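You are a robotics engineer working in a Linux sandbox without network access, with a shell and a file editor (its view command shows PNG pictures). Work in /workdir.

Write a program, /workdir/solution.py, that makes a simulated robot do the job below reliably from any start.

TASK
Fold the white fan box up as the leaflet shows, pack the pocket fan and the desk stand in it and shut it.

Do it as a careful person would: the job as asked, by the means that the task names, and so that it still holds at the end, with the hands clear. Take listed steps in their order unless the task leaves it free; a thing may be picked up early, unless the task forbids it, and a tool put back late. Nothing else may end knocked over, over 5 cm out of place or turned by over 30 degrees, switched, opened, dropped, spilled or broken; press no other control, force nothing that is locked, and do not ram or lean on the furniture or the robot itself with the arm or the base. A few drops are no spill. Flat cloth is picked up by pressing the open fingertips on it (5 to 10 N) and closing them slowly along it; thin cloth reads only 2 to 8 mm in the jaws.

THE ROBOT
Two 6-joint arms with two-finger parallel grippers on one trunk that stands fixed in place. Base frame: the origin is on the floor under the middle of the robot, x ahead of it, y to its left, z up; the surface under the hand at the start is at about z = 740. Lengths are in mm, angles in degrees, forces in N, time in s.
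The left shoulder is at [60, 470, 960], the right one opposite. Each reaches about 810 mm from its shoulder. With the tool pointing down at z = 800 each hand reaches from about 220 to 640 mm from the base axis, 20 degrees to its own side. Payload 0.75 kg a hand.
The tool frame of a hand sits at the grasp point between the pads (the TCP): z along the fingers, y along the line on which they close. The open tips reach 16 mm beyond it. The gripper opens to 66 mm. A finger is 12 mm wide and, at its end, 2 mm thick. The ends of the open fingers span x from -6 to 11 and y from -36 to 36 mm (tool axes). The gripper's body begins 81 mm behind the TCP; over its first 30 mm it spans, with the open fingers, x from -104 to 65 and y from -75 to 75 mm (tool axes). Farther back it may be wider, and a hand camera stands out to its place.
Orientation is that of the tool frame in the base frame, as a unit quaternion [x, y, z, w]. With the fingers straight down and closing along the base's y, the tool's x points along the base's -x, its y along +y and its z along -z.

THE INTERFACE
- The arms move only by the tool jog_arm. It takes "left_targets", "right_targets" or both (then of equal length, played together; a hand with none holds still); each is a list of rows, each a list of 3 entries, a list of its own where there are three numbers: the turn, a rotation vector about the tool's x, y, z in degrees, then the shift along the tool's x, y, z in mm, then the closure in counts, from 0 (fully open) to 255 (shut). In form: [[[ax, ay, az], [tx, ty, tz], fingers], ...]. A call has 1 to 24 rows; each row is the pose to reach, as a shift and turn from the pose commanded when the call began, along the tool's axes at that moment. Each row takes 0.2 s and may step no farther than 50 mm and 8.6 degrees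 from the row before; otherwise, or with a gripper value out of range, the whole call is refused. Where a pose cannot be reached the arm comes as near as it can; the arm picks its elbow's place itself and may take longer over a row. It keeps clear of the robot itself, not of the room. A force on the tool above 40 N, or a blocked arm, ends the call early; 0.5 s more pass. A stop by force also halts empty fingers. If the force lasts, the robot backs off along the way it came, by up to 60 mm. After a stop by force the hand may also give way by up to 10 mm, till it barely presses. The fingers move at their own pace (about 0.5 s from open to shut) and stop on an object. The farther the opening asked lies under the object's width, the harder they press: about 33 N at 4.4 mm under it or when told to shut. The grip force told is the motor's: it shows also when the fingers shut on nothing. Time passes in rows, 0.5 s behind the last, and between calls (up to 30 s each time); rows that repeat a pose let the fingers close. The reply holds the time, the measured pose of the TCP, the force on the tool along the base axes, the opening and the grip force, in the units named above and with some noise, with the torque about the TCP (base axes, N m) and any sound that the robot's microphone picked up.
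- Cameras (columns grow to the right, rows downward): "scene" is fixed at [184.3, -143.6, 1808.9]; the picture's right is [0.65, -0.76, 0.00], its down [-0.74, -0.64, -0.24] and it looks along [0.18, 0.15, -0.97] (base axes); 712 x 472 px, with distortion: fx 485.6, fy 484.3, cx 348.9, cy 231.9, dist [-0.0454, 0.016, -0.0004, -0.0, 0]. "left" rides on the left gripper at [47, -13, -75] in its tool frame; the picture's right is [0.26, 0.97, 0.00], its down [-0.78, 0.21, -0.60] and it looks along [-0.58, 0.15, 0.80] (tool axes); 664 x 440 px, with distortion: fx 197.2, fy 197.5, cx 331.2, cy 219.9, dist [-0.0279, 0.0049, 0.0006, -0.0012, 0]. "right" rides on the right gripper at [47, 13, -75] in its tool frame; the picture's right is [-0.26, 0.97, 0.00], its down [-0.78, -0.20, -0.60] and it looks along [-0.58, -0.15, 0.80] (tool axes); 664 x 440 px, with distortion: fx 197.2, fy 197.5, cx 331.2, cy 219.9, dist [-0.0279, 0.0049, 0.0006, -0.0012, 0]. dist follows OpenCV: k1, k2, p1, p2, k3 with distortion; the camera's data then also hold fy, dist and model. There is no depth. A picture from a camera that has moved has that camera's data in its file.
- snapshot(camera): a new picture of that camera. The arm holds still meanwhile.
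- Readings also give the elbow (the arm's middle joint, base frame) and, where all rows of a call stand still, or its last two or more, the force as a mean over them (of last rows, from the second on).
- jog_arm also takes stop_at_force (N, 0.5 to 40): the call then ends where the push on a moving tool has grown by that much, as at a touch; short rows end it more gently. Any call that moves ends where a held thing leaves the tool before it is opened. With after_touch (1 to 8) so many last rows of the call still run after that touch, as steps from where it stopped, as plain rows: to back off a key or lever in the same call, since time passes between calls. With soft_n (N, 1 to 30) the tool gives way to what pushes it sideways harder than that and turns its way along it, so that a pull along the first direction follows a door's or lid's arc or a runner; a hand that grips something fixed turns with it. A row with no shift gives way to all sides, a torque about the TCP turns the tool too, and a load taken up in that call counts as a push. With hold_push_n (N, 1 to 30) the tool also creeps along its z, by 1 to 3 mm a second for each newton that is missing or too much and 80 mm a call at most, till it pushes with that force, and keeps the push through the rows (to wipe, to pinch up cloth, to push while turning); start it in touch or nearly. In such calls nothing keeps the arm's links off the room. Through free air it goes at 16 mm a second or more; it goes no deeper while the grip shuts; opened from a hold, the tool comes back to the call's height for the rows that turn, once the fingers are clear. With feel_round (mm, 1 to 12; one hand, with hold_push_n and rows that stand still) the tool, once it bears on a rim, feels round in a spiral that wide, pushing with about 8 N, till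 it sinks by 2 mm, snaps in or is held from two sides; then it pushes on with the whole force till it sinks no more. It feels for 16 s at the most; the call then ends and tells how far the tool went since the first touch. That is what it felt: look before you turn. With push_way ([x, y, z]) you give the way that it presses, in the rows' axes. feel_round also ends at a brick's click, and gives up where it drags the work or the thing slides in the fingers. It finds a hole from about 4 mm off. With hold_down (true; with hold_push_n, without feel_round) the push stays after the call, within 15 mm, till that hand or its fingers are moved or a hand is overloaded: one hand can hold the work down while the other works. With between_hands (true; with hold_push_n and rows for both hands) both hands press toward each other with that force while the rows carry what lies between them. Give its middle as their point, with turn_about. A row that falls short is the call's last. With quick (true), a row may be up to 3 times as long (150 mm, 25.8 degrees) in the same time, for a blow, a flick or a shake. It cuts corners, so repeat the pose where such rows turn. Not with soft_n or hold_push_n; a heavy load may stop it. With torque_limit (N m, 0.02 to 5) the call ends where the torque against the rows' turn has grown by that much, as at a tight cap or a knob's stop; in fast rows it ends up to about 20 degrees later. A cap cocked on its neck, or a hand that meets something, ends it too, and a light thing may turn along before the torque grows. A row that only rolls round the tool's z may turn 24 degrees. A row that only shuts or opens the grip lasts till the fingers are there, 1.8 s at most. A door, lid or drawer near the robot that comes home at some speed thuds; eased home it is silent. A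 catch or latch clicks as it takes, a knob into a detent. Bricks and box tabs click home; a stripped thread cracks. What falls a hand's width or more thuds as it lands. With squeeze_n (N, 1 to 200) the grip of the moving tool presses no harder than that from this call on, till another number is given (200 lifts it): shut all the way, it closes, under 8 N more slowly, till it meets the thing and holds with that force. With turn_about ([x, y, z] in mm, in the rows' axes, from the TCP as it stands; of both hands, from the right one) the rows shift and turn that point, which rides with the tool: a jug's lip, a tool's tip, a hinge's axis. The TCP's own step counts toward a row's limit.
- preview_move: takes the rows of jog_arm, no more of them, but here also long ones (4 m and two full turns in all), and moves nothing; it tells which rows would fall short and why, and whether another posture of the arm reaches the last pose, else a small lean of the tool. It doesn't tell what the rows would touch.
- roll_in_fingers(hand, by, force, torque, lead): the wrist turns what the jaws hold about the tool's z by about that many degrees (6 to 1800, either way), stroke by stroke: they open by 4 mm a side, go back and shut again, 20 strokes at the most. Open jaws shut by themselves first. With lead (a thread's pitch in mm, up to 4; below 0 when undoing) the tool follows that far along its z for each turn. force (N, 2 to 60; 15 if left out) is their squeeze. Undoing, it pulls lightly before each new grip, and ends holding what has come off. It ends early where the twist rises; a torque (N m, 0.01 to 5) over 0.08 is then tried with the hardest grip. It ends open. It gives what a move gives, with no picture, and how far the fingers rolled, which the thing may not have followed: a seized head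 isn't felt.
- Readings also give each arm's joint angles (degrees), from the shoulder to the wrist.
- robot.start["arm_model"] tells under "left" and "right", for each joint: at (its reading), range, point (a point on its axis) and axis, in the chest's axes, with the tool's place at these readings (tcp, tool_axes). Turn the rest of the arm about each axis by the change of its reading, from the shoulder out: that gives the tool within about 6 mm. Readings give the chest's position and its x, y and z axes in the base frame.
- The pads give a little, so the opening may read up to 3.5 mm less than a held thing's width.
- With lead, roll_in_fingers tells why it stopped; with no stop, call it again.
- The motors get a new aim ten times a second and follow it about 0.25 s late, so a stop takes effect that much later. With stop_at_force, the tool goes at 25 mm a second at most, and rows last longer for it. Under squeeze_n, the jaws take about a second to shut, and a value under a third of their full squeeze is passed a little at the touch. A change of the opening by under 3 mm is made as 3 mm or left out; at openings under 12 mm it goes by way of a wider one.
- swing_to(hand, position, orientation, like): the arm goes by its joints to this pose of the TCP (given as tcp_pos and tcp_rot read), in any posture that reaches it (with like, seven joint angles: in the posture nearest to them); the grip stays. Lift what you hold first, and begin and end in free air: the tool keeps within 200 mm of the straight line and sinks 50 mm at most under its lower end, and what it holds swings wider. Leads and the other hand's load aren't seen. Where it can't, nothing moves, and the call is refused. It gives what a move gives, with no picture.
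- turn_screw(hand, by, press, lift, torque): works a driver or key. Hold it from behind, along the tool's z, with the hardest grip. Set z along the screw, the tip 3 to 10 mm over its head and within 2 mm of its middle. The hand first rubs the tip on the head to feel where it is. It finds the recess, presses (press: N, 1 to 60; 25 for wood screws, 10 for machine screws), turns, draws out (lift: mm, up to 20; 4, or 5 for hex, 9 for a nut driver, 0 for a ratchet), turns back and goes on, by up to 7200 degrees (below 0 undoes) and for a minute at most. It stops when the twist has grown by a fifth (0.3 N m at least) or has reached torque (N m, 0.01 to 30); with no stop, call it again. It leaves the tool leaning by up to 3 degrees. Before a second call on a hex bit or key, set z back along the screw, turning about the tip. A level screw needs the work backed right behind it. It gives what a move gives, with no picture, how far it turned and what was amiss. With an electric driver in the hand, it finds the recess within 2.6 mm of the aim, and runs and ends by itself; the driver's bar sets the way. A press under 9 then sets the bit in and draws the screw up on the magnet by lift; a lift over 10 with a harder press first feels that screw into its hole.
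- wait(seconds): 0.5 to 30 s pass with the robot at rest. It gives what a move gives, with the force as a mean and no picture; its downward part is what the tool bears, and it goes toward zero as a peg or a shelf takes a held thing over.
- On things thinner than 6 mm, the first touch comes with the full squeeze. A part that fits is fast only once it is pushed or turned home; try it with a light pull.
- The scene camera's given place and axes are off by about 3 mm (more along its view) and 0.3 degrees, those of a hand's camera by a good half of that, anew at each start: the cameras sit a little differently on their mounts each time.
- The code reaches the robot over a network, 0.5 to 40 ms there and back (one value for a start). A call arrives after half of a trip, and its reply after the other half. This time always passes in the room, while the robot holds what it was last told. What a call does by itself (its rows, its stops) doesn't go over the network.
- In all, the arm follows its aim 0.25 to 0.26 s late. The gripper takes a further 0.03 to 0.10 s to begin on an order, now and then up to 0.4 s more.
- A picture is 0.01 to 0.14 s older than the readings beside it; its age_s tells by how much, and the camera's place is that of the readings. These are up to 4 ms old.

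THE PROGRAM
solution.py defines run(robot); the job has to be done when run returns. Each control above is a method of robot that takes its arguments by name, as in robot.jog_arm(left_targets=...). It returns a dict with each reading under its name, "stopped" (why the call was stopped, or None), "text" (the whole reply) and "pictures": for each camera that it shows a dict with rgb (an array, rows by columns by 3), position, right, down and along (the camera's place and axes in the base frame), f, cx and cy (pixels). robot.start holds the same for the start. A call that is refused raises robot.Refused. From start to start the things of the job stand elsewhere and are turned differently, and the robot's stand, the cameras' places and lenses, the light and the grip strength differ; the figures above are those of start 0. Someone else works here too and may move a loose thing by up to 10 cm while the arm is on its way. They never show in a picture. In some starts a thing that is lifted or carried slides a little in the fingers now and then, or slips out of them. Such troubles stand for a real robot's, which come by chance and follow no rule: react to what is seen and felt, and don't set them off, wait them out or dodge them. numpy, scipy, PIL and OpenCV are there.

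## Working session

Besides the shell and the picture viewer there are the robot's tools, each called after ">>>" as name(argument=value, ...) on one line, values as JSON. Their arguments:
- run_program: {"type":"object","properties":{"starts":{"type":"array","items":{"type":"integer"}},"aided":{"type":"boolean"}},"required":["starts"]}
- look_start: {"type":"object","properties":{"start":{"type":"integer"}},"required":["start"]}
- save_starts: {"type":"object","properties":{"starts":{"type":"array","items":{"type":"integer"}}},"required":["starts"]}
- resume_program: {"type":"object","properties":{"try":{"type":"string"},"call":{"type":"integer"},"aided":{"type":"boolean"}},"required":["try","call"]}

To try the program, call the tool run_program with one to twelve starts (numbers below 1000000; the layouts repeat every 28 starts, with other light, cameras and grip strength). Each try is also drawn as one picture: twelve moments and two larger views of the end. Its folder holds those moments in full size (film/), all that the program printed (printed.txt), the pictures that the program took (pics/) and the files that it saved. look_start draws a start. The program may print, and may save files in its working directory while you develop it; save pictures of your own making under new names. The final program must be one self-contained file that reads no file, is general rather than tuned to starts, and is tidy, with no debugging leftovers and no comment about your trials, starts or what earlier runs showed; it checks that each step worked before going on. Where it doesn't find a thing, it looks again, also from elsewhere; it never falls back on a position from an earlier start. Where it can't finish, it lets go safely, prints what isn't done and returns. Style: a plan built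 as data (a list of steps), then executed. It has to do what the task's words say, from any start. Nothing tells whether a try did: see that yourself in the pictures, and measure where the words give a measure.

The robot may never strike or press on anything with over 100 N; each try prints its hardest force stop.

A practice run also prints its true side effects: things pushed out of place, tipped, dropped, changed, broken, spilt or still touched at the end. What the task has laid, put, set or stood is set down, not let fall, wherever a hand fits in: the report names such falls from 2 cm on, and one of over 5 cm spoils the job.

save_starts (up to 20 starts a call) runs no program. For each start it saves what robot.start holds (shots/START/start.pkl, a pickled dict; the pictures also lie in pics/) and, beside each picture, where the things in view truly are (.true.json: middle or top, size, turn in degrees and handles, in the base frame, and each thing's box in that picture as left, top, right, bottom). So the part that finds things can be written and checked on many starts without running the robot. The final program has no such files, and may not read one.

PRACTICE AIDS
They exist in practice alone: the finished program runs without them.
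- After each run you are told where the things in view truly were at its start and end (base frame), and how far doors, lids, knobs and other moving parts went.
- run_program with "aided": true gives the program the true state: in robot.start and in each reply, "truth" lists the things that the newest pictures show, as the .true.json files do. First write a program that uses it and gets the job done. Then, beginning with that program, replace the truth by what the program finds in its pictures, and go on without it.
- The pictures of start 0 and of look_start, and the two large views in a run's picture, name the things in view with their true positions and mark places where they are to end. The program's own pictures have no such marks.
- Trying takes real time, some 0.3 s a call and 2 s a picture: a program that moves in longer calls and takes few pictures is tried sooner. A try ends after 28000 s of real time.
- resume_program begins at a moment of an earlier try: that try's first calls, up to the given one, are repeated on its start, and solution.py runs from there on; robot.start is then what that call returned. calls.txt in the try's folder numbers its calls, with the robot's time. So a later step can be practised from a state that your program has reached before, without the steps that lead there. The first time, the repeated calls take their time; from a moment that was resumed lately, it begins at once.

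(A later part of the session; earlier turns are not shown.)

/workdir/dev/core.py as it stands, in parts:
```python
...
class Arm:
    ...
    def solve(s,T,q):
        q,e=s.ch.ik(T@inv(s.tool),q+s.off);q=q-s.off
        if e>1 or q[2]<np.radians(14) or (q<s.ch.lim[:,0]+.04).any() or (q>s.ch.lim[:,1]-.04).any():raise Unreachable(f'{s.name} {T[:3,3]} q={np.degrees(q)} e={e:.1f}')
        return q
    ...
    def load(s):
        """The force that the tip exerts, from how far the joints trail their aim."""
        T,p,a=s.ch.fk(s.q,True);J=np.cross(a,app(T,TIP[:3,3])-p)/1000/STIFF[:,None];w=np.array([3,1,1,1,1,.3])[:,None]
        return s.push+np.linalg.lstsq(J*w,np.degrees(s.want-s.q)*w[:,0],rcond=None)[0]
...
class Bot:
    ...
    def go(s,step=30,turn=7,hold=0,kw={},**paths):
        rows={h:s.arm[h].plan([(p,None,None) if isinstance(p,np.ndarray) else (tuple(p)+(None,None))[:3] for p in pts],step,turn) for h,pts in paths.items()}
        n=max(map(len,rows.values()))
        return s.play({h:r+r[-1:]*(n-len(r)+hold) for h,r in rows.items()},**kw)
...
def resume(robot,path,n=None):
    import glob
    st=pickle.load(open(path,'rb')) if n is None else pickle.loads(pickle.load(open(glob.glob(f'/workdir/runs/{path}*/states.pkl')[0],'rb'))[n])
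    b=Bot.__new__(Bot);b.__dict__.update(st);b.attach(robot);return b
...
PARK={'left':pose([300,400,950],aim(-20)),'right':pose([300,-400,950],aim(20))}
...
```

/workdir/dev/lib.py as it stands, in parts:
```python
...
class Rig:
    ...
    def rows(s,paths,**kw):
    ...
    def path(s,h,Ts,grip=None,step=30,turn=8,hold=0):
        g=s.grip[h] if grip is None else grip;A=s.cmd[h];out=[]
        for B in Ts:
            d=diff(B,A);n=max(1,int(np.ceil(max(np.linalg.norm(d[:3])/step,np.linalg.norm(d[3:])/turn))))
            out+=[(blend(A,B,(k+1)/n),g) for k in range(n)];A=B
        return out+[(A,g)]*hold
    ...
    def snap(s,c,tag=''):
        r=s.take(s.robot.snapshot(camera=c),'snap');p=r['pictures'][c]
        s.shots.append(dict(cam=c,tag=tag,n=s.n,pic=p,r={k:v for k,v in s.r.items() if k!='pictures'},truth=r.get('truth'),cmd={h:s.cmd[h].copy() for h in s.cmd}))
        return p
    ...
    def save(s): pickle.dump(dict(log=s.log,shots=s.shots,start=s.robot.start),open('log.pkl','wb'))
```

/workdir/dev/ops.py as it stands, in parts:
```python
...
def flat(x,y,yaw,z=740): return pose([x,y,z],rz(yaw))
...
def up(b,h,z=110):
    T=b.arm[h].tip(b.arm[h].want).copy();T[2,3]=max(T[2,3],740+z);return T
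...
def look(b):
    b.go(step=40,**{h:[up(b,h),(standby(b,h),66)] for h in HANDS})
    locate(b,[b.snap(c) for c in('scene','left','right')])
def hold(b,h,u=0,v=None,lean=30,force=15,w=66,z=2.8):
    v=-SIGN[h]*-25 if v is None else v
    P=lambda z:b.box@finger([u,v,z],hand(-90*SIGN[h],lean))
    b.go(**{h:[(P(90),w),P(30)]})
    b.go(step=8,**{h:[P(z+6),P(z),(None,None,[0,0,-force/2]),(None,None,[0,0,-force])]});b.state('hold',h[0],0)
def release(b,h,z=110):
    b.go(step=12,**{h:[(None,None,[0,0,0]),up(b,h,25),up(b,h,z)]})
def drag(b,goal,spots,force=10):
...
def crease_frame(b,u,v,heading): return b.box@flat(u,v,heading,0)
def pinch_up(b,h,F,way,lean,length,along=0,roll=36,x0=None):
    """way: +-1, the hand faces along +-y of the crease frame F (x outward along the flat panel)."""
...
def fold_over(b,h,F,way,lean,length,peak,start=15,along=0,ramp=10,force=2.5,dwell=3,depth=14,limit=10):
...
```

```bash
cd /workdir; cat dev/lib.py dev/vis.py; cat dev/o; cat dev/show.py
```

```text
import numpy as np, pickle, json, cv2
from scipy.spatial.transform import Rotation as Rot
np.set_printoptions(precision=1,suppress=True,linewidth=200)
def pose(p=(0,0,0),R=None):
    T=np.eye(4);T[:3,3]=p
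    if R is not None:T[:3,:3]=R
    return T
def inv(T):
    return pose(-T[:3,:3].T@T[:3,3],T[:3,:3].T)
def rexp(v): return cv2.Rodrigues(np.asarray(v,float))[0]
def rlog(R): return Rot.from_matrix(R).as_rotvec()
def rx(a): return rexp([np.radians(a),0,0])
def ry(a): return rexp([0,np.radians(a),0])
def rz(a): return rexp([0,0,np.radians(a)])
def app(T,P): return np.asarray(P,float)@T[:3,:3].T+T[:3,3]
DOWN=np.diag([-1.,1,-1])
def blend(A,B,t):
    return pose(A[:3,3]*(1-t)+B[:3,3]*t,A[:3,:3]@rexp(t*rlog(A[:3,:3].T@B[:3,:3])))
def diff(A,B):
    return np.r_[A[:3,3]-B[:3,3],np.degrees(rlog(A[:3,:3]@B[:3,:3].T))]
J6=[0,1,3,4,5,6]
class Chain:
    def __init__(s,m,chest=(0,0,960)):
        s.q0=np.radians(m['at'])[J6];s.lim=np.radians(m['range'])[J6]
        s.pt=np.array(m['point'])[J6]+chest;s.ax=np.array(m['axis'])[J6];s.ax/=np.linalg.norm(s.ax,axis=1)[:,None]
        s.T0=pose(np.array(m['tcp'])+chest,Rot.from_matrix(np.array(m['tool_axes']).T).as_matrix())
    def fk(s,q,full=False):
        M=np.eye(4);pts=[];axs=[]
        for i in range(6):
            pts.append(app(M,s.pt[i]));axs.append(M[:3,:3]@s.ax[i])
            R=rexp(s.ax[i]*(q[i]-s.q0[i]));M=M@pose(s.pt[i]-R@s.pt[i],R)
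        T=M@s.T0
        return (T,np.array(pts),np.array(axs)) if full else T
    def jac(s,q):
        T,p,a=s.fk(q,True)
        return T,np.vstack([np.cross(a,T[:3,3]-p).T,a.T])
    def ik(s,G,q):
        q=np.array(q,float);W=np.array([1,1,1,200,200,200.])
        for _ in range(40):
            T,J=s.jac(q);e=np.r_[G[:3,3]-T[:3,3],rlog(G[:3,:3]@T[:3,:3].T)]*W
            if np.abs(e).max()<.02:break
            J=J*W[:,None];d=np.linalg.solve(J.T@J+25*np.eye(6),J.T@e)
            q=np.clip(q+d*min(1,.4/np.abs(d).max()),s.lim[:,0],s.lim[:,1])
        return q,np.linalg.norm(e)
def cam_pose(p):
    return pose(p['position'],Rot.from_matrix(np.array([p['right'],p['down'],p['along']]).T).as_matrix())
def project(p,q):
    z=np.maximum(q[...,2],1e-3);x=q[...,0]/z;y=q[...,1]/z;k1,k2,p1,p2,k3=p['dist'];r=np.minimum(x*x+y*y,6)
    s=1+k1*r+k2*r*r+k3*r**3
    return np.stack([p['f']*(x*s+2*p1*x*y+p2*(r+2*x*x))+p['cx'],p['fy']*(y*s+p1*(r+2*y*y)+2*p2*x*y)+p['cy']],-1)
def rays(p,px):
    K=np.array([[p['f'],0,p['cx']],[0,p['fy'],p['cy']],[0,0,1]])
    n=cv2.undistortPointsIter(np.asarray(px,float).reshape(-1,1,2),K,np.asarray(p['dist'],float),None,None,(3,30,1e-6)).reshape(-1,2)
    return np.c_[n,np.ones(len(n))]
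def read_pose(r,h): return pose(r[h+'_tcp_pos'],Rot.from_quat(r[h+'_tcp_rot']).as_matrix())
def read_q(r,h): return np.radians(r[h+'_joint angles'])[J6]
def truth_box(tr):
    T={t['name'].replace('white fan box','').strip():t for t in tr}
    b=T[''];a=b['yaw']+180
    f,k=T.get('inner wall'),T.get('lid flap') or T.get('lid')
    if f and k and abs(f['now'])<1 and f['centre'][2]<743 and k['centre'][2]<743:
        w=np.array(f['centre'])-k['centre'];a=np.degrees(np.arctan2(w[1],w[0]))-90
    return pose([b['centre'][0],b['centre'][1],b['centre'][2]-1],rz(a))
SHORT={'front wall':'front','wall top':'rim','inner wall':'inner','back wall':'back','lid flap':'flap','left side':'Fs','right side':'Ns','left front ear':'Ffe','right front ear':'Nfe','left back ear':'Fbe','right back ear':'Nbe','left lid wing':'Fw','right lid wing':'Nw'}
SEEN={}
def truth_line(tr):
    o=[]
    for t in sorted(tr,key=lambda t:t['name']):
        n=t['name'].replace('white fan box','').strip()
        if n=='': o.insert(0,'| %d,%d,%d y%.0f'%(*t['centre'],(t['yaw']+360)%360-180)+(f" tilt{t['tilt']}" if t['tilt'] else ''))
        elif 'now' in t and abs(t['now']-SEEN.get(n,0))>=1.5: o.append(f"{SHORT.get(n,n)}={t['now']:.0f}");SEEN[n]=t['now']
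    return ' '.join(o)
class Rig:
    def __init__(s,robot):
        s.robot=robot;s.r=robot.start;s.log=[];s.shots=[];s.n=0
        s.ch={h:Chain(robot.start['arm_model'][h]) for h in('left','right')} if 'arm_model' in robot.start else pickle.load(open('/workdir/dev/chains.pkl','rb'))
        s.cmd={h:read_pose(s.r,h) for h in s.ch};s.grip={h:0 for h in s.ch}
    def take(s,r,kind):
        s.n+=1
        if 'left_tcp_pos' in r:s.r=r
        s.log.append(dict(kind=kind,cmd={h:s.cmd[h].copy() for h in s.cmd},grip=dict(s.grip),r={k:v for k,v in r.items() if k not in('pictures',)}))
        if r.get('stopped'):print('STOP',s.n,r['stopped'])
        for l in r['text'].split('\n'):
            if not l.startswith(('left_','right_','time','chest','left joints','right joints','taken','stop')) and l.strip():print('  >>',s.n,l[:200])
        return r
    def meas(s,h): return read_pose(s.r,h)
    def q(s,h): return read_q(s.r,h)
    def swing(s,h,T):
        r=s.robot.swing_to(hand=h,position=T[:3,3].tolist(),orientation=Rot.from_matrix(T[:3,:3]).as_quat().tolist())
        s.cmd[h]=T.copy();return s.take(r,'swing')
    def rows(s,paths,**kw):
        n=max(len(p) for p in paths.values())
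        for i in range(0,n,24):
            a={}
            for h,p in paths.items():
                p=(list(p)+[p[-1]]*(n-len(p)))[i:i+24];I=inv(s.cmd[h])
                a[h+'_targets']=[[np.degrees(rlog((I@T)[:3,:3])).tolist(),(I@T)[:3,3].tolist(),int(g)] for T,g in p]
                s.cmd[h],s.grip[h]=p[-1][0].copy(),p[-1][1]
            r=s.take(s.robot.jog_arm(**a,**kw),'jog')
            if r['stopped']:break
        return r
    def path(s,h,Ts,grip=None,step=30,turn=8,hold=0):
        g=s.grip[h] if grip is None else grip;A=s.cmd[h];out=[]
        for B in Ts:
            d=diff(B,A);n=max(1,int(np.ceil(max(np.linalg.norm(d[:3])/step,np.linalg.norm(d[3:])/turn))))
            out+=[(blend(A,B,(k+1)/n),g) for k in range(n)];A=B
        return out+[(A,g)]*hold
    def move(s,h,Ts,**kw): return s.rows({h:s.path(h,Ts,**kw)})
    def snap(s,c,tag=''):
        r=s.take(s.robot.snapshot(camera=c),'snap');p=r['pictures'][c]
        s.shots.append(dict(cam=c,tag=tag,n=s.n,pic=p,r={k:v for k,v in s.r.items() if k!='pictures'},truth=r.get('truth'),cmd={h:s.cmd[h].copy() for h in s.cmd}))
        return p
    def wait(s,t): return s.take(s.robot.wait(seconds=t),'wait')
    def save(s): pickle.dump(dict(log=s.log,shots=s.shots,start=s.robot.start),open('log.pkl','wb'))
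from lib import *
from scipy.spatial import cKDTree
HALF=1.4
def sym(pts): return pts+[(-u,v) for u,v in pts[::-1]]
def flip(pts,su,sv=1): return [(su*u,sv*v) for u,v in pts]
EAR=[(129.8,60.7),(177.5,60.7),(177.5,101),(167.7,120.7),(129.8,120.7)]
WING=[(122,-123.5),(132,-126.5),(141,-133),(150,-143),(159,-157),(167,-172),(167,-211),(122,-228)]
# name: parent, point on the crease, fold axis, outline
PANELS={'base':(None,None,None,sym([(126.5,-64.1),(126.5,64.1)])),
 'front':('base',(0,64.1),(1,0),sym([(127.5,64.1),(127.5,117.2)])),
 'rim':('front',(0,117.2),(1,0),sym([(123.5,117.2),(123.5,123.9)])),
 'inner':('rim',(0,123.9),(1,0),sym([(123.5,123.9),(120.5,175.5),(87.5,175.5),(85.5,178.5),(54.5,178.5),(52.5,175.5)])),
 'back':('base',(0,-64.1),(-1,0),sym([(126.5,-117),(126.5,-64.1)])),
 'lid':('back',(0,-117),(-1,0),sym([(122,-235.2),(122,-117)])),
 'flap':('lid',(0,-235.2),(-1,0),sym([(105,-279.7),(117,-235.2)]))}
for su,e in((1,'far'),(-1,'near')):
    PANELS[e+' side']=('base',(su*126.5,0),(0,-su),flip([(126.5,-60.7),(179.7,-60.7),(179.7,60.7),(126.5,60.7)],su))
    PANELS[e+' front ear']=(e+' side',(0,60.7),(1,0),flip(EAR,su))
    PANELS[e+' back ear']=(e+' side',(0,-60.7),(-1,0),flip(EAR,su,-1))
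    PANELS[e+' wing']=('lid',(su*122,0),(0,-su),flip(WING,su))
TRUTH={'front wall':'front','wall top':'rim','inner wall':'inner','back wall':'back','lid':'lid','lid flap':'flap'}
for a,b in(('left','far'),('right','near')):
    TRUTH.update({a+' side':b+' side',a+' front ear':b+' front ear',a+' back ear':b+' back ear',a+' lid wing':b+' wing'})
def truth_folds(tr):
    return {TRUTH[t['name'][14:]]:t['now'] for t in tr if t['name'][14:] in TRUTH}
def frames(folds):
    F={}
    for n,(par,pt,ax,_) in PANELS.items():
        if par is None:F[n]=np.eye(4);continue
        R=rexp(np.array([*ax,0.])*np.radians(folds.get(n,0)));p=np.array([*pt,HALF])
        F[n]=F[par]@pose(p-R@p,R)
    return F
def _samples(step=4):
    P,D,K=[],[],[]
    for k,(n,(_,_,_,o)) in enumerate(PANELS.items()):
        o=np.array(o,float)
        for a,b in zip(o,np.roll(o,-1,0)):
            L=np.linalg.norm(b-a);m=max(1,int(L/step))
            for z in(0,2*HALF):
                for t in(np.arange(m)+.5)/m:P.append([*(a+(b-a)*t),z]);D.append([*((b-a)/L),0]);K.append(k)
    return np.array(P),np.array(D),np.array(K)
SP,SD,SK=_samples()
def place(folds,idx=slice(None),d=0):
    F=np.array(list(frames(folds).values()))[SK[idx]]
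    return np.einsum('nij,nj->ni',F[:,:3,:3],SP[idx]+d*SD[idx])+F[:,:3,3]
def silhouette(pic,M,folds,up=2):
    """M: box -> camera. Samples on the outline of the box's picture, with outward normals."""
    H,W=pic['rgb'].shape[:2];mask=np.zeros((H*up,W*up),np.uint8)
    Q=app(M,place(folds));px=project(pic,Q)
    ok=(Q[:,2]>8)&(np.hypot(Q[:,0],Q[:,1])<2.4*Q[:,2])
    for k in range(len(PANELS)):
        for z in(0,2*HALF):
            s=(SK==k)&(SP[:,2]==z)&(Q[:,2]>8)
            if s.sum()>2:cv2.fillPoly(mask,[np.round((np.clip(px[s],-3000,3000)*up+(up-1)/2)*8).astype(np.int32)],1,shift=3)
    mask=cv2.morphologyEx(mask,cv2.MORPH_CLOSE,np.ones((5,5),np.uint8))
    t=project(pic,app(M,place(folds,d=.5)))-px;t/=np.linalg.norm(t,axis=1)[:,None]+1e-9;n=np.c_[t[:,1],-t[:,0]]
    ok&=(px[:,0]>4)&(px[:,0]<W-5)&(px[:,1]>4)&(px[:,1]<H-5)
    i=np.flatnonzero(ok)
    def at(d):
        x=np.round((px[i]+d*n[i])*up+(up-1)/2).astype(int);return mask[x[:,1],x[:,0]]
    a,b=at(1.1)|at(3),at(-1.1)|at(-3);k=a!=b
    return i[k],(n[i]*np.where(a,-1,1)[:,None])[k],mask[::up,::up]
def edges(pic):
    """Sub-pixel points where white card meets the wooden top, with normals toward the top."""
    im=cv2.GaussianBlur(pic['rgb'].astype(np.float32),(0,0),.8);R,G,B=im[...,0],im[...,1],im[...,2]
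    warm=np.log((R+8)/(B+8))
    gx,gy=cv2.Sobel(B,cv2.CV_32F,1,0)/8,cv2.Sobel(B,cv2.CV_32F,0,1)/8;g=np.hypot(gx,gy)
    y,x=np.nonzero(g[4:-4,4:-4]>5);x=x+4;y=y+4;n=-np.c_[gx[y,x],gy[y,x]]/g[y,x][:,None];p=np.c_[x,y].astype(np.float32)
    from scipy.ndimage import map_coordinates as mc
    def at(a,d):q=p+d*n;return mc(a,[q[:,1],q[:,0]],order=1,mode='nearest')
    a,b,c=at(g,-1),g[y,x],at(g,1);k=(b>=a)&(b>c)
    p=(p+n*(.5*(a-c)/np.minimum(a-2*b+c,-1e-6))[:,None])[k];n=n[k]
    wo,wi=at(warm,3.5),at(warm,-3);bo,bi=at(B,3.5),at(B,-3)
    k=(wo-wi>.17)&(bi>1.3*bo)&(at(R,3.5)>.25*at(R,-3))&(bi>45)
    return p[k],n[k]
def twist(x): return pose(x[:3],rexp(np.radians(x[3:6])))
def fit_view(pic,C,folds={},gates=(40,25,15,8,4,2.5,2.5),sig=(30,30,30,10,10,10),E=None):
    """C: camera in box frame; refined."""
    ep,en=E or edges(pic);x=np.zeros(6)
    if len(ep)<20:return C,0,9,None
    tree=None
    for gate in gates:
        i,n,_=silhouette(pic,inv(C@twist(x)),folds);P=place(folds,i)
        if len(i)<10:return C,0,9,None
        tree=cKDTree(np.c_[ep,en*gate*1.5])
        for it in range(3):
            f=lambda x:project(pic,app(inv(C@twist(x)),P))
            px=f(x);d,j=tree.query(np.c_[px,n*gate*1.5]);k=d<gate*1.3
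            r=((px-ep[j])*n).sum(1);J=np.stack([((f(x+1e-2*e)-px)*n).sum(1)*100 for e in np.eye(6)],1)
            w=k/(1+(r/(gate/4))**2);Pi=np.diag(1/np.array(sig)**2.)
            Hs=J.T@(J*w[:,None])+Pi;x-=np.linalg.solve(Hs,J.T@(w*r)+Pi@x)
    return C@twist(x),int(k.sum()),float(np.sqrt((w*r*r).sum()/max(w.sum(),1e-6))),Hs
def draw(pic,M,folds={},E=True,S=2):
    im=cv2.resize(pic['rgb'],None,fx=S,fy=S,interpolation=cv2.INTER_CUBIC)
    if E:
        for p in edges(pic)[0]:im[int(p[1]*S+S/2),int(p[0]*S+S/2)]=(0,0,255)
    i,n,_=silhouette(pic,M,folds)
    for p in project(pic,app(M,place(folds,i))):cv2.circle(im,(int(p[0]*S+S/2),int(p[1]*S+S/2)),1,(255,0,0),-1)
    return im
def grid(ims,out,cols=3):
    h=max(i.shape[0] for i in ims);w=max(i.shape[1] for i in ims);W=np.zeros((h*((len(ims)+cols-1)//cols),w*cols,3),np.uint8)
    for k,i in enumerate(ims):W[h*(k//cols):h*(k//cols)+i.shape[0],w*(k%cols):w*(k%cols)+i.shape[1]]=i
    cv2.imwrite(out,W[...,::-1])
#!/bin/bash
cd /workdir; d=$(ls -dt runs/*_start* | head -1); echo $d; cat $d/out.txt | cut -c1-260 | tail -${N:-80}
ulimit -v 2500000; export OMP_NUM_THREADS=1
[ -n "$1" ] && timeout 100 python3 dev/show.py - "$@"
true
import sys,glob; sys.path.insert(0,'/workdir/dev')
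from vis import *
def last(): return sorted(glob.glob('/workdir/runs/*_start*'),key=lambda p:__import__('os').path.getmtime(p))[-1]
if __name__=='__main__':
    d=last() if sys.argv[1]=='-' else glob.glob('/workdir/runs/'+sys.argv[1]+'*')[0]
    L=pickle.load(open(d+'/log.pkl','rb'));ims=[];ns=[int(x) for x in sys.argv[3:]]
    S=[s for s in L['shots'] if s['n'] in ns] if ns[0]>0 else L['shots'][ns[0]:]
    for s in S:
        im=s['pic']['rgb']
        if s['cam']=='scene':
            c=project(s['pic'],app(inv(s['eye'])@s['box'],[0,-20,40]));r=s['pic']['f']*290/np.linalg.norm(s['eye'][:3,3]-s['box'][:3,3])
            im=cv2.resize(cv2.getRectSubPix(im,(int(2*r),int(1.5*r)),tuple(map(float,c))),(500,375),interpolation=cv2.INTER_CUBIC)
        else: im=cv2.resize(im[::-1,::-1],(500,331),interpolation=cv2.INTER_AREA)
        im=im.copy();cv2.putText(im,f"{s['n']} {s['cam']} {s['tag']}",(4,14),0,.5,(255,255,0));ims.append(im)
    grid(ims,'/tmp/m.png',int(sys.argv[2]))
```

```bash
cd /workdir; ls runs | tail -8; ls runs/045_start21; cat runs/045_start21/out.txt | tail -30 | cut -c1-220; cat dev/leaf.py; ls *.png dev/*.png 2>/dev/null; ls shots | head -50 | tr '\n' ' '
```

```text
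041_start21
042_start21
043_start21
044_start21
045_start21
046_start21
047_start21
048_start21
calls.txt
film
film.png
log.pkl
out.txt
pics
printed.txt
solution.py
states.pkl
254 sq16 l:50.2,53.3,15.7 e1.0,1.6,-0.0 w8 F-2.0,0.4,1.3 
254     89.9 70.7 109.4 8.5 17.3
255 sq10 l:49.9,53.1,15.9 e0.7,1.4,0.1 w9 F-1.5,0.1,1.0 
255     89.9 71.1 109.0 8.7 10.6
256 sq7 l:49.8,53.1,15.7 e0.6,1.4,-0.1 w9 F-1.8,0.4,1.3 
256     89.9 71.3 108.7 8.8 7.0
257 f8 l:48.5,54.0,15.6 e-0.7,2.3,-0.2 w9 F1.0,-1.9,-8.7 
257     89.9 72.6 107.5 8.8 7.3
258 f16 l:48.3,54.0,14.8 e-0.9,2.2,-1.0 w9 F0.2,-1.2,-15.5 
258     89.7 80.0 100.3 9.0 7.8
259 >> heard: click, click
259 f24 l:43.2,56.9,5.2 e-6.0,5.1,-10.5 w9 F0.2,-0.6,-17.4 
259     89.6 80.8 99.6 9.0 7.7
261 sq5 l:46.5,55.7,10.9 e-2.8,4.0,-4.9 w9 F2.6,-3.1,0.9 
261     89.6 80.8 99.6 9.0 7.7
262 sq3 l:46.9,55.7,11.4 e-2.4,3.9,-4.4 w9 F2.4,-3.1,0.7 
262     89.6 80.8 99.6 9.2 4.1
263 open l:47.5,54.5,12.4 e-1.7,2.8,-3.4 w40 F1.5,-2.3,0.8 
263     89.5 80.4 98.7 40.1 0.1
264 up l:50.4,53.3,105.8 e1.1,1.6,-4.2 w40 F-2.6,1.0,3.6 
264     89.5 80.4 98.7 40.1 0.0
import sys; sys.path.insert(0,'/workdir/dev')
from vis import *
import glob
best=[]
for d in sorted(glob.glob('shots/*')):
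    s=pickle.load(open(d+'/start.pkl','rb'))
    print(d,list(s['pictures'].keys())); break
L=pickle.load(open('runs/003_start3/log.pkl','rb')) if glob.glob('runs/003_start3/log.pkl') else None
print(glob.glob('runs/003_start3/*'),glob.glob('runs/003_start3/pics/*'))
0 1 10 11 12 13 14 15 16 17 18 19 2 20 21 22 23 24 25 26 27 28 29 3 30 31 32 33 34 35 36 37 38 39 4 5 6 7 8 9 
```

View /workdir/runs/045_start21/film.png

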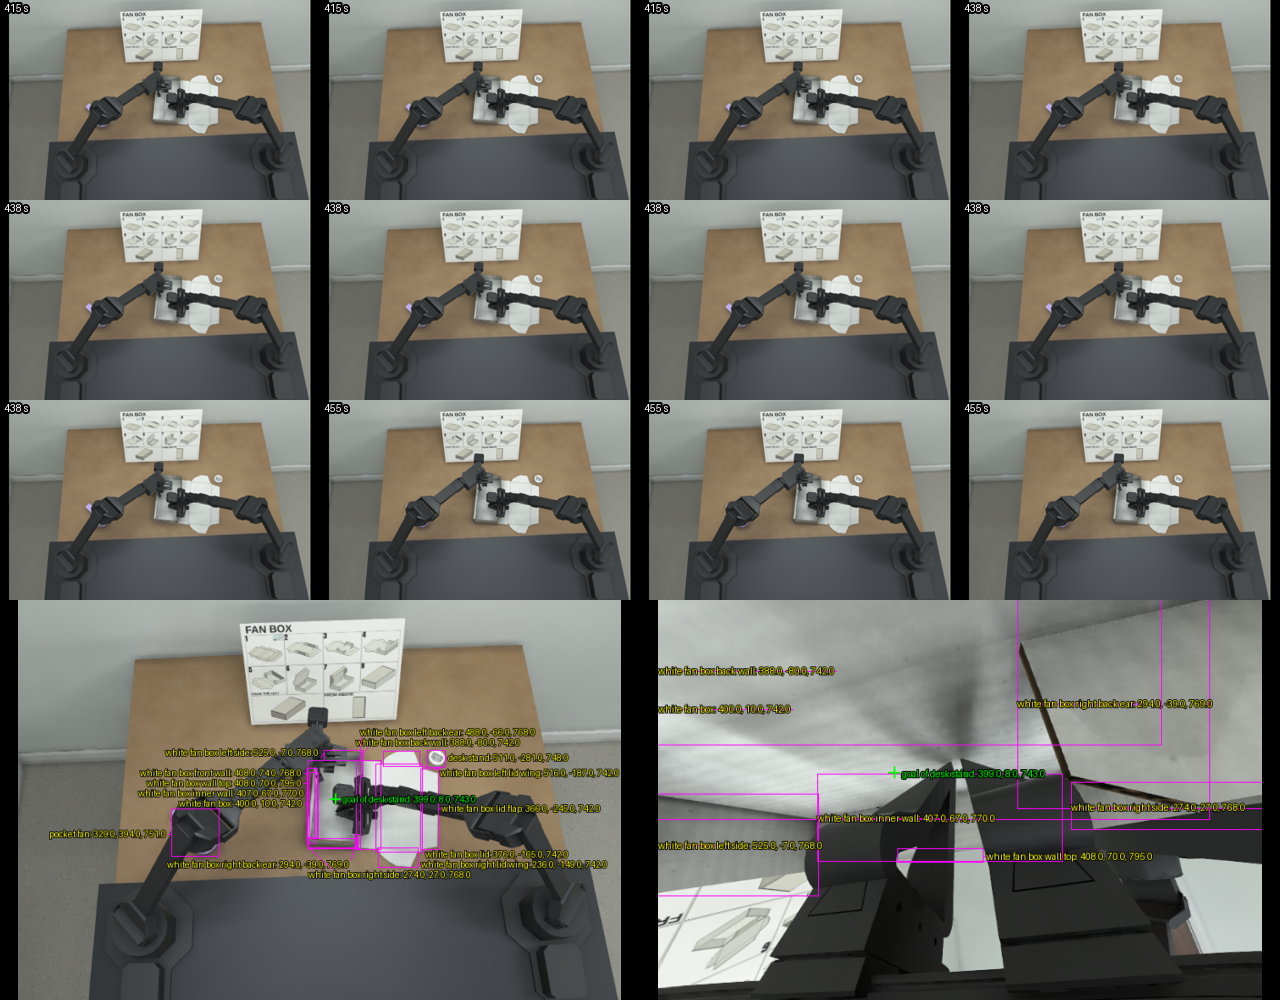

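```bash
cd /workdir; python3 -c "
import pickle
L=pickle.load(open('runs/045_start21/log.pkl','rb'))
for t in L['log'][-1]['r'].get('truth',[]): print(t)
print(L['log'][-1]['r'].keys())
"
```

```text
{'name': 'white fan box', 'centre': [400.0, 10.0, 742.0], 'size': [253.0, 128.0, 3.0], 'yaw': 172.0, 'tilt': 0, 'foot_top_z': [740.0, 743.0]}
{'name': 'pocket fan', 'centre': [329.0, 394.0, 751.0], 'size': [160.0, 76.0, 22.0], 'yaw': 43.0, 'tilt': 0, 'foot_top_z': [740.0, 762.0]}
{'name': 'white fan box inside', 'top': [399.0, 8.0, 743.0], 'size': [226.0, 91.0], 'yaw': 172.0}
{'name': 'desk stand', 'centre': [511.0, -281.0, 748.0], 'size': [46.0, 46.0, 17.0], 'yaw': -124.0, 'tilt': 0, 'foot_top_z': [740.0, 757.0]}
{'name': 'white fan box right back ear', 'centre': [294.0, -39.0, 769.0], 'handles': [[317.0, -43.0, 765.0]], 'moves': 'turns', 'axis': [-0.02, 0.0, 1.0], 'pivot': [266.0, -33.0, 769.0], 'now': 87.0, 'shut_open': [90.0, 0.0]}
{'name': 'white fan box inner wall', 'centre': [407.0, 67.0, 770.0], 'handles': [[407.0, 66.0, 751.0]], 'moves': 'turns', 'axis': [0.99, -0.13, 0.0], 'pivot': [407.0, 67.0, 796.0], 'now': 98.7, 'shut_open': [90.0, 0.0]}
{'name': 'white fan box wall top', 'centre': [408.0, 70.0, 795.0], 'moves': 'turns', 'axis': [0.99, -0.13, 0.0], 'pivot': [408.0, 74.0, 794.0], 'now': 80.4, 'shut_open': [90.0, 0.0]}
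{'name': 'white fan box front wall', 'centre': [408.0, 74.0, 768.0], 'moves': 'turns', 'axis': [0.99, -0.13, 0.0], 'pivot': [408.0, 73.0, 741.0], 'now': 89.5, 'shut_open': [90.0, 0.0]}
{'name': 'white fan box right side', 'centre': [274.0, 27.0, 768.0], 'moves': 'turns', 'axis': [0.13, 0.99, 0.0], 'pivot': [274.0, 27.0, 742.0], 'now': 88.7, 'shut_open': [90.0, 0.0]}
{'name': 'white fan box back wall', 'centre': [388.0, -80.0, 742.0], 'moves': 'turns', 'axis': [-0.99, 0.13, 0.0], 'pivot': [391.0, -54.0, 742.0], 'now': -0.1, 'shut_open': [90.0, 0.0]}
{'name': 'white fan box left side', 'centre': [525.0, -7.0, 768.0], 'moves': 'turns', 'axis': [-0.13, -0.99, 0.0], 'pivot': [525.0, -7.0, 742.0], 'now': 89.9, 'shut_open': [90.0, 0.0]}
{'name': 'white fan box left back ear', 'centre': [488.0, -66.0, 768.0], 'handles': [[465.0, -65.0, 758.0]], 'moves': 'turns', 'axis': [0.0, 0.0, -1.0], 'pivot': [517.0, -67.0, 769.0], 'now': 84.7, 'shut_open': [90.0, 0.0]}
{'name': 'white fan box lid', 'centre': [376.0, -165.0, 742.0], 'moves': 'turns', 'axis': [-0.99, 0.13, 0.0], 'pivot': [384.0, -106.0, 741.0], 'now': 0.1, 'shut_open': [90.0, 0.0]}
{'name': 'white fan box right lid wing', 'centre': [236.0, -149.0, 742.0], 'handles': [[217.0, -160.0, 742.0]], 'moves': 'turns', 'axis': [0.13, 0.99, 0.0], 'pivot': [255.0, -149.0, 742.0], 'now': 0.2, 'shut_open': [90.0, 0.0]}
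{'name': 'white fan box left lid wing', 'centre': [516.0, -187.0, 742.0], 'handles': [[532.0, -202.0, 742.0]], 'moves': 'turns', 'axis': [-0.13, -0.99, 0.0], 'pivot': [497.0, -181.0, 742.0], 'now': 0.0, 'shut_open': [90.0, 0.0]}
{'name': 'white fan box lid flap', 'centre': [366.0, -245.0, 742.0], 'handles': [[364.0, -260.0, 742.0]], 'moves': 'turns', 'axis': [-0.99, 0.13, 0.0], 'pivot': [369.0, -223.0, 742.0], 'now': 0.0, 'shut_open': [90.0, 0.0]}
dict_keys(['stopped', 'taken', 'truth'])
```

```bash
cd /workdir; cat > dev/dry.py <<'E'
from ops import *
import glob,io
class FakeRobot:
    start={}
    def wait(s,**k):return None
class Dry(Bot):
    def __init__(s,run='045',n=264):
        s.__dict__.update(pickle.loads(pickle.load(open(glob.glob(f'/workdir/runs/{run}*/states.pkl')[0],'rb'))[n]));s.robot=FakeRobot();s.tr=[];s.r={}
    def say(s,*a):pass
    def state(s,*a,**k):pass
    def take(s,r):return dict(text='click',stopped=None)
    def keep(s):pass
    def play(s,rows,**k):
        for h,r in rows.items():
            a=s.arm[h];a.cmd,a.grip=r[-1];a.q=a.want.copy();a.width=66*(1-a.grip/255)
            for T,g in r:s.tr.append((h,T))
        return dict(text='click',stopped=None)
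    def home(s):
        s.tr=[]
        for h,a in s.arm.items():a.want=a.solve(PARK[h],np.radians([40*SIGN[h],10,80,0,80,40*SIGN[h]]));a.q=a.want.copy();a.push=np.zeros(3)
    def minx(s):return min(app(T,[0,0,16.5])[0] for h,T in s.tr if T[2,3]<800)
E
cat > /tmp/t.py <<'E'
import sys; sys.path.insert(0,'/workdir/dev')
from dry import *
b=Dry()
for x,y,yaw in((400,10,-8),(410,40,0),(410,10,0),(420,0,0),(400,0,8),(400,-20,15)):
  for lean in(15,30):
    o=[]
    for nm,F,way,L in(('far',(122,-191,0),1,45),('near',(-122,-191,180),-1,45),('flap',(50,-235.2,-90),1,44.5)):
        b.home();b.box=flat(x,y,yaw)
        try:
            Fr=crease_frame(b,*F);pinch_up(b,'right',Fr,way,lean,L,roll=30);fold_over(b,'right',Fr,way,lean,L,172);o.append(f'{nm} ok {b.minx():.0f}')
        except Unreachable as e:o.append(nm+' '+str(e)[6:])
    for u in(-50,50):
        b.home()
        try:hold(b,'left',u,-135,lean=35);o.append('h ok')
        except Unreachable as e:o.append('hold '+str(e)[6:])
    print(x,y,yaw,lean,o)
E
ulimit -v 2500000; OMP_NUM_THREADS=1 timeout 500 python3 /tmp/t.py
```

```text
400 10 -8 15 ['far ok 431', 'near ok 228', 'flap ok 408', 'h ok', 'hold  430.  -135.5  833.4] q=[ 51.9  61.7  31.8  26.9  60.  -54.1] e=62.8']
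400 10 -8 30 ['far [ 507.3 -192.7  758.5] q=[  27.9   35.2  111.   130.5   12.7 -175.9] e=51.4', 'near [ 230.5 -153.8  768.7] q=[  59.5   15.8  142.6  164.4   12.  -175.9] e=47.5', 'flap ok 413', 'h ok', 'hold  430.  -135.5  833.4] q=[ 51.9  61.7  31.8  26.9  60.  -54.1] e=62.8']
410 40 0 15 ['far [ 554.8 -145.2  755.6] q=[ 26.4  68.2  32.2  18.1  83.3 -65.7] e=0.0', 'near ok 261', 'flap ok 452', 'h ok', 'hold 460.  -99.9 803.4] q=[ 48.8  68.6  27.6  26.1  58.3 -50.2] e=0.0']
410 40 0 30 ['far ok 468', 'near ok 265', 'flap ok 456', 'h ok', 'hold 460.  -99.9 803.4] q=[ 48.8  68.6  27.6  26.1  58.3 -50.2] e=0.0']
410 10 0 15 ['far ok 467', 'near ok 260', 'flap ok 451', 'h ok', 'hold  460.  -129.9  833.4] q=[ 50.6  63.   27.8  23.8  59.3 -46.2] e=89.2']
410 10 0 30 ['far ok 467', 'near ok 265', 'flap ok 457', 'h ok', 'hold  460.  -129.9  833.4] q=[ 50.6  63.   27.8  23.8  59.3 -46.2] e=89.2']
420 0 0 15 ['far ok 477', 'near ok 270', 'flap ok 461', 'h ok', 'hold  461.5 -112.9  839.3] q=[ 50.1  70.   11.1  21.2  67.9 -39.2] e=39.3']
420 0 0 30 ['far ok 477', 'near ok 275', 'flap ok 467', 'h ok', 'hold  461.5 -112.9  839.3] q=[ 50.1  70.   11.1  21.2  67.9 -39.2] e=39.3']
400 0 8 15 ['far [ 569.1 -163.3  817.3] q=[ 24.4  70.2   1.5  17.7 107.3 -68.5] e=6.2', 'near ok 277', 'flap ok 475', 'h ok', 'hold  469.  -131.6  833.4] q=[ 51.4  62.   30.4  19.8  54.5 -37.4] e=73.5']
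400 0 8 30 ['far [ 569.5 -163.8  768.7] q=[ 19.6  67.8  34.6  31.8  83.2 -82.1] e=0.0', 'near ok 282', 'flap ok 481', 'h ok', 'hold  469.  -131.6  833.4] q=[ 51.4  62.   30.4  19.8  54.5 -37.4] e=73.5']
400 -20 15 15 ['far [ 582.7 -162.8  820.1] q=[ 24.6  70.2  11.3  15.3  97.3 -78.9] e=21.9', 'near ok 302', 'flap ok 502', 'hold  387.9 -168.1  773.4] q=[ 60.9  69.9  30.6  11.3  45.1 -19.8] e=0.0', 'hold  475.3 -115.1  839.3] q=[ 51.6  70.    1.7  12.6  69.6 -21.6] e=96.1']
400 -20 15 30 ['far [ 582.9 -163.3  766.6] q=[ 19.6  68.8  32.5  30.7  81.2 -91.1] e=0.0', 'near ok 307', 'flap ok 504', 'hold  387.9 -168.1  773.4] q=[ 60.9  69.9  30.6  11.3  45.1 -19.8] e=0.0', 'hold  475.3 -115.1  839.3] q=[ 51.6  70.    1.7  12.6  69.6 -21.6] e=96.1']
```

```bash
cd /workdir; cat > solution.py <<'E'
import sys; sys.path.insert(0,'/workdir/dev')
from ops import *
def run(robot):
    b=resume(robot,'045',264)
    try: exp(b)
    finally: b.save()
def exp(b):
    release(b,'right');look(b)
    drag(b,flat(412,35,-4),dict(left=(0,10),right=(0,-220)));look(b)
    hold(b,'left',0,0,lean=15,force=22,w=40)
    for F,way,L in(((122,-191,0),1,45),((-122,-191,180),-1,45),((0,-235.2,-90),1,44.5)):
        Fr=crease_frame(b,*F);pinch_up(b,'right',Fr,way,15,L,roll=30);fold_over(b,'right',Fr,way,15,L,172,dwell=4,limit=8)
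        b.go(right=[up(b,'right')]);b.snap('scene')
E
```

```text
(no output)
```

>>> resume_program(try="045_start21", call=264, aided=true)

```text
start 21: the program crashed; ended at 523 s after 43 calls; force stops 0; side effects: fan box is still touched; picture: runs/049_start21/film.png
truly, at the start (base frame, mm): white fan box middle [393.0, 94.0, 741.0], turned -178.0 degrees; pocket fan middle [329.0, 394.0, 751.0], turned 43.0 degrees; white fan box inside top [393.0, 93.0, 743.0], turned -178.0 degrees; desk stand middle [471.0, -259.0, 748.0], turned -125.0 degrees; white fan box inner wall middle [388.0, 244.0, 741.0], turned to -0.0 degrees (shut 90.0, open 0.0); white fan box wall top middle [389.0, 215.0, 741.0], turned to -0.0 degrees (shut 90.0, open 0.0); white fan box front wall middle [390.0, 185.0, 741.0], turned to -0.0 degrees (shut 90.0, open 0.0); white fan box left front ear middle [543.0, 189.0, 741.0], turned to -0.0 degrees (shut 90.0, open 0.0); white fan box right back ear middle [243.0, -1.0, 741.0], turned to 0.0 degrees (shut 90.0, open 0.0); white fan box right lid wing middle [258.0, -90.0, 741.0], turned to 0.0 degrees (shut 90.0, open 0.0); white fan box back wall middle [396.0, 4.0, 741.0], turned to -0.0 degrees (shut 90.0, open 0.0); white fan box right side middle [240.0, 89.0, 741.0], turned to 0.0 degrees (shut 90.0, open 0.0); white fan box lid middle [399.0, -82.0, 741.0], turned to -0.0 degrees (shut 90.0, open 0.0); white fan box left side middle [546.0, 99.0, 741.0], turned to 0.0 degrees (shut 90.0, open 0.0); white fan box lid flap middle [402.0, -163.0, 741.0], turned to -0.0 degrees (shut 90.0, open 0.0); white fan box right front ear middle [237.0, 179.0, 741.0], turned to -0.0 degrees (shut 90.0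, open 0.0)
truly, at the end (base frame, mm): white fan box middle [413.0, 35.0, 741.0], turned 172.0 degrees; pocket fan middle [329.0, 394.0, 751.0], turned 43.0 degrees; white fan box inside top [413.0, 34.0, 743.0], turned 172.0 degrees; desk stand middle [511.0, -281.0, 748.0], turned -124.0 degrees; white fan box right lid wing middle [249.0, -124.0, 742.0], turned to 0.2 degrees (shut 90.0, open 0.0); white fan box inner wall middle [421.0, 92.0, 770.0], turned to 98.7 degrees (shut 90.0, open 0.0); white fan box front wall middle [422.0, 99.0, 768.0], turned to 89.5 degrees (shut 90.0, open 0.0); white fan box wall top middle [422.0, 96.0, 795.0], turned to 80.4 degrees (shut 90.0, open 0.0); white fan box back wall middle [401.0, -55.0, 741.0], turned to 0.0 degrees (shut 90.0, open 0.0); white fan box right back ear middle [308.0, -13.0, 769.0], turned to 86.9 degrees (shut 90.0, open 0.0); white fan box left back ear middle [501.0, -40.0, 768.0], turned to 84.7 degrees (shut 90.0, open 0.0); white fan box right side middle [287.0, 52.0, 768.0], turned to 88.7 degrees (shut 90.0, open 0.0); white fan box left side middle [539.0, 19.0, 768.0], turned to 89.9 degrees (shut 90.0, open 0.0); white fan box lid middle [390.0, -139.0, 742.0], turned to -0.0 degrees (shut 90.0, open 0.0); white fan box lid flap middle [379.0, -220.0, 742.0], turned to 0.0 degrees (shut 90.0, open 0.0); white fan box left lid wing middle [530.0, -161.0, 742.0], turned to 0.0 degrees (shut 90.0, open 0.0)
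truly, parts that move: white fan box inner wall turns from 90 (shut) to 0 (open) degrees: -0 at the start, -0 to 109.5 on the way, 98.7 at the end; white fan box wall top turns from 90 (shut) to 0 (open) degrees: -0 at the start, -0 to 80.8 on the way, 80.4 at the end; white fan box front wall turns from 90 (shut) to 0 (open) degrees: -0 at the start, -0 to 90 on the way, 89.5 at the end; white fan box left front ear turns from 90 (shut) to 0 (open) degrees: -0 at the start, -0 to -0 on the way, -0 at the end; white fan box right back ear turns from 90 (shut) to 0 (open) degrees: 0 at the start, 0 to 87.2 on the way, 86.9 at the end; white fan box right lid wing turns from 90 (shut) to 0 (open) degrees: 0 at the start, 0 to 0.2 on the way, 0.2 at the end; white fan box back wall turns from 90 (shut) to 0 (open) degrees: -0 at the start, -0.3 to 2.5 on the way, 0 at the end; white fan box right side turns from 90 (shut) to 0 (open) degrees: 0 at the start, 0 to 88.7 on the way, 88.7 at the end
Traceback (most recent call last):
  File "solution.py", line 5, in run
    try: exp(b)
         ~~~^^^
  File "solution.py", line 12, in exp
    Fr=crease_frame(b,*F);pinch_up(b,'right',Fr,way,15,L,roll=30);fold_over(b,'right',Fr,way,15,L,172,dwell=4,limit=8)
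                          ~~~~~~~~^^^^^^^^^^^^^^^^^^^^^^^^^^^^^^^
  File "/workdir/dev/ops.py", line 59, in pinch_up
    b.go(step=3,**{h:[P(2.5,x0,2.8,66),(None,None,[0,0,-10]),(None,None,[0,0,-20])]})
    ~~~~^^^^^^^^^^^^^^^^^^^^^^^^^^^^^^^^^^^^^^^^^^^^^^^^^^^^^^^^^^^^^^^^^^^^^^^^^^^^^
  File "/workdir/dev/core.py", line 84, in go
    return s.play({h:r+r[-1:]*(n-len(r)+hold) for h,r in rows.items()},**kw)
           ~~~~~~^^^^^^^^^^^^^^^^^^^^^^^^^^^^^^^^^^^^^^^^^^^^^^^^^^^^^^^^^^^
  File "/workdir/dev/core.py", line 79, in play
    if 'out of reach' in r['text']:raise RuntimeError('out of reach')
                                   ^^^^^^^^^^^^^^^^^^^^^^^^^^^^^^^^^^
RuntimeError: out of reach
```

```bash
cd /workdir; dev/o 3 -3
```

```text
runs/049_start21
269 locate 3 3 [ 2.5 -5.  -1.2] res [2.2 4.9 2.1] box [398.2  10.9] -7.2 | 400,10,742 y-8 front=90 inner=99 Fbe=85 Fs=90 Nbe=87 Ns=89 rim=80
271 hold l:-1.7,4.2,3.3 e-1.7,0.1,-0.5 w21 F0.8,-0.3,-10.2 r:7.2,-202.5,21.4 e7.2,11.5,17.6 w20 F-0.2,-0.4,-31.8 
272 dragged l:9.1,34.6,3.2 e-2.4,2.3,-0.7 w18 F8.0,7.7,-11.1 r:40.3,-164.1,33.1 e16.6,21.4,29.3 w20 F0.0,0.7,-30.3 | 414,36,741 y-7
278 locate 3 3 [ 0.2  1.8 -2.4] res [1.6 4.4 2.2] box [412.5  37.1] -6.7 | 414,36,742 y-7
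280 hold l:-0.1,-4.4,3.7 e-0.1,1.4,-0.6 w39 F0.1,-1.0,-22.5 
289 held r:126.8,-182.7,18.4 e-8.4,2.5,1.0 w52 F14.8,10.6,-30.6 | 413,35,741 y-8
291 free r:148.6,-171.7,106.0 e9.1,13.5,34.4 w66 F-0.8,-0.9,-20.3 | 413,35,741 y-8
294 60 r:115.4,-168.7,66.2 e3.6,16.5,34.0 w66 F1.9,2.3,-23.4 | 413,35,741 y-8
295 peak r:66.5,-172.7,37.7 e7.3,12.5,23.3 w66 F0.7,0.0,-20.3 | 413,35,741 y-8
297 held r:62.4,-175.9,29.2 e3.1,9.4,14.9 w66 F-1.7,-1.9,-19.5 | 413,35,741 y-8
298 held r:62.1,-176.1,28.8 e2.8,9.1,14.5 w66 F-1.6,-1.8,-19.4 | 413,35,741 y-8
299 free r:120.4,-173.8,119.5 e8.6,11.4,37.3 w66 F0.5,1.7,-23.9 | 413,35,741 y-8
307 >> right hand out of reach, approached as far as the arm can: row 4 (row 4: the arm would meet the robot's body; short by 4.0 mm and 1.0 degrees)
```

```bash
cd /workdir; grep -h ">>" runs/03[6-9]*/out.txt runs/04[0-5]*/out.txt | cut -c1-200 | head -30; cat > /tmp/t.py <<'E'
import sys; sys.path.insert(0,'/workdir/dev')
from ops import *
for run in('036','038','041','045','049'):
    L=pickle.load(open(f'runs/{run}_start21/log.pkl','rb'))['log']
    for l in L[::max(1,len(L)//6)][:9]+L[-1:]:
        r=l['right'];print(run,l['n'],'goal',r['goal'][:3,3],'err',(r['tip']-r['goal'])[:3,3],'push',r['push'],l['r'].get('right_ft_force'),l['r'].get('stopped'))
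E
ulimit -v 2500000; OMP_NUM_THREADS=1 timeout 500 python3 /tmp/t.py; head -5 runs/04[0-5]*/calls.txt | cut -c1-150 | head -20; grep -n "resume" runs/03[7-9]*/solution.py runs/04[0-5]*/solution.py
```

```text
240 >> stopped in row 5 (left hand): the held thing left the tool; the commanded pose is now the measured one
287 >> stopped in row 2 (left hand): the force on the tool passed its limit at 43 N (the readings are from after the stop); the commanded pose is now the measured one
301 >> stopped in row 4 (left hand): the force on the tool passed its limit at 40 N (the readings are from after the stop); the commanded pose is now the measured one
302 >> stopped in row 4 (left hand): the force on the tool passed its limit at 41 N (the readings are from after the stop); the commanded pose is now the measured one
259 >> heard: click, click
036 98 goal [ 373.2 -234.4  771. ] err [-2.3  0.2 -1.4] push [0. 0. 0.] [1.5, 0.5, 2.9] None
036 113 goal [471.3  -4.1 745.8] err [-0.2 -0.1  0.6] push [  0.   0. -22.] [-4.9, -4.6, 28.9] None
036 128 goal [ 362.4 -243.6  743.8] err [-6.8 -3.3 -0.2] push [-10.7  -1.4 -10. ] [7.3, 1.9, 8.9] None
036 143 goal [343.3   8.  745.8] err [1.6 0.1 0.6] push [  0.   0. -22.] [-3.6, -7.3, 31.2] None
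036 158 goal [ 372.6 -153.8  860. ] err [-0.8  2.2 -0.2] push [0. 0. 0.] [6.5, 5.2, -2.3] None
036 173 goal [ 374.3 -152.1  860. ] err [-0.1  0.4 -2.1] push [0. 0. 0.] [6.4, 5.2, -2.7] None
036 188 goal [ 374.3 -152.1  860. ] err [ 0.4 -0.2 -1. ] push [0. 0. 0.] None None
036 188 goal [ 374.3 -152.1  860. ] err [ 0.4 -0.2 -1. ] push [0. 0. 0.] None None
038 208 goal [349.7   7.1 745.8] err [-0.1  1.3  0.6] push [  0.   0. -22.] [-3.2, -6.4, 32.4] None
038 213 goal [349.7   7.1 850. ] err [-0.5  0.9  0.8] push [0. 0. 0.] [-0.5, 0.8, -6.0] None
038 218 goal [439.2  -2.3 745.8] err [ 3.1 -0.1  0.5] push [  0.   0. -22.] [-3.9, -5.2, 28.7] None
038 223 goal [ 377.9 -154.9  860. ] err [-1.  -0.3  1.7] push [0. 0. 0.] None None
038 228 goal [355.7  13.1 746.5] err [ 2.1 -0.2  0.8] push [  0.   0. -22.] [-2.2, -5.2, 31.2] None
038 233 goal [355.7  13.1 746.5] err [ 2.9 -0.2  0.8] push [  0.   0. -22.] [-2.0, -5.2, 30.6] None
038 238 goal [355.7  13.1 746.5] err [2.8 0.1 0.8] push [  0.   0. -22.] [-1.8, -4.6, 28.5] None
038 240 goal [355.7  13.1 746.5] err [2.8 0.1 0.8] push [  0.   0. -22.] None None
041 243 goal [355.7  13.1 746.5] err [ 3.7 -0.8  1.6] push [  0.   0. -22.] [0.6, -0.6, 0.6] None
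041 245 goal [355.7  13.1 746.5] err [ 3.8 -0.9  1.6] push [  0.   0. -22.] [0.4, -0.7, 0.9] None
041 247 goal [355.7  13.1 746.5] err [ 3.8 -0.9  1.6] push [  0.   0. -22.] [0.3, 0.4, 0.2] None
041 249 goal [355.7  13.1 746.5] err [ 4.2 -1.1  1.8] push [  0.   0. -22.] [-0.7, -0.4, 1.2] None
041 251 goal [355.7  13.1 746.5] err [ 4.2 -1.1  1.6] push [  0.   0. -22.] [0.3, -1.7, 0.8] None
041 253 goal [355.7  13.1 746.5] err [ 4.5 -0.5  2.6] push [  0.   0. -22.] [-0.8, -1.8, 1.5] None
041 255 goal [355.7  13.1 746.5] err [ 4.4 -0.5  2.6] push [  0.   0. -22.] [-0.3, -0.2, 0.4] None
041 257 goal [355.7  13.1 746.5] err [ 4.4 -0.4  2.5] push [  0.   0. -22.] None None
041 257 goal [355.7  13.1 746.5] err [ 4.4 -0.4  2.5] push [  0.   0. -22.] None None
045 254 goal [355.7  13.1 746.5] err [ 4.4 -0.6  2.8] push [  0.   0. -22.] [-0.5, 0.1, 1.1] None
045 256 goal [355.7  13.1 746.5] err [ 4.3 -0.5  2.6] push [  0.   0. -22.] [-0.2, -0.7, 0.9] None
045 258 goal [355.7  13.1 746.5] err [ 4.2 -0.5  2.5] push [  0.   0. -22.] [-0.2, -0.3, 0.5] None
045 260 goal [355.7  13.1 746.5] err [ 5.4 -0.8  3. ] push [  0.   0. -22.] [0.6, -1.9, 5.6] None
045 262 goal [355.7  13.1 746.5] err [ 6.2 -0.5  3.9] push [  0.   0. -22.] [-1.0, -2.0, 4.5] None
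045 264 goal [355.7  13.1 746.5] err [ 4.9 -0.3  3.6] push [  0.   0. -22.] [-0.7, -1.2, 1.2] None
045 265 goal [355.7  13.1 746.5] err [ 4.9 -0.3  3.6] push [  0.   0. -22.] None None
049 265 goal [355.7  13.1 850. ] err [ 8.6  8.5 43.9] push [0. 0. 0.] [0.5, 1.2, -5.0] None
049 272 goal [ 398.4 -176.2  743.8] err [19.1 19.2 29.3] push [  7.9   7.4 -10. ] [-5.9, -4.7, 0.8] None
049 279 goal [ 399.5 -134.2  860. ] err [ 8.3  7.1 34.3] push [0. 0. 0.] [-5.4, -5.0, -1.2] None
049 286 goal [ 529.5 -163.1  742.9] err [-2.2  6.5  1.1] push [  0.   0. -20.] [1.8, 0.5, 2.1] None
049 293 goal [ 534.7 -163.7  749.8] err [10.1 10.9 30.2] push [0. 0. 0.] [-5.5, -2.8, 2.7] None
049 300 goal [ 502.  -159.8  850. ] err [ 8.9  8.6 38.3] push [0. 0. 0.] [0.6, 0.7, -4.1] None
049 307 goal [ 252.4 -130.6  742.9] err [ 5.6  8.3 14.6] push [  0.   0. -20.] [0.0, -0.6, 3.7] None
049 307 goal [ 252.4 -130.6  742.9] err [ 5.6  8.3 14.6] push [  0.   0. -20.] [0.0, -0.6, 3.7] None
==> runs/040_start21/calls.txt <==
1 1.5 s swing_to
2 3.9 s swing_to
3 3.9 s snapshot
4 6.7 s jog_arm
5 6.8 s snapshot

==> runs/041_start21/calls.txt <==
1 1.5 s swing_to
2 3.9 s swing_to
3 3.9 s snapshot
4 6.7 s jog_arm
5 6.8 s snapshot

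==> runs/042_start21/calls.txt <==
1 1.5 s swing_to
2 3.9 s swing_to
3 3.9 s snapshot
4 6.7 s jog_arm
5 6.8 s snapshot
runs/037_start21/solution.py:4:    b=resume(robot,'036',188)
runs/038_start21/solution.py:4:    b=resume(robot,'037',207)
runs/039_start21/solution.py:4:    b=resume(robot,'038',238)
runs/040_start21/solution.py:4:    b=resume(robot,'038',237)
runs/041_start21/solution.py:4:    b=resume(robot,'040',242)
runs/042_start21/solution.py:4:    b=resume(robot,'036',188)
runs/043_start21/solution.py:4:    b=resume(robot,'041',256)
runs/044_start21/solution.py:4:    b=resume(robot,'043',276)
runs/045_start21/solution.py:4:    b=resume(robot,'041',253)
```

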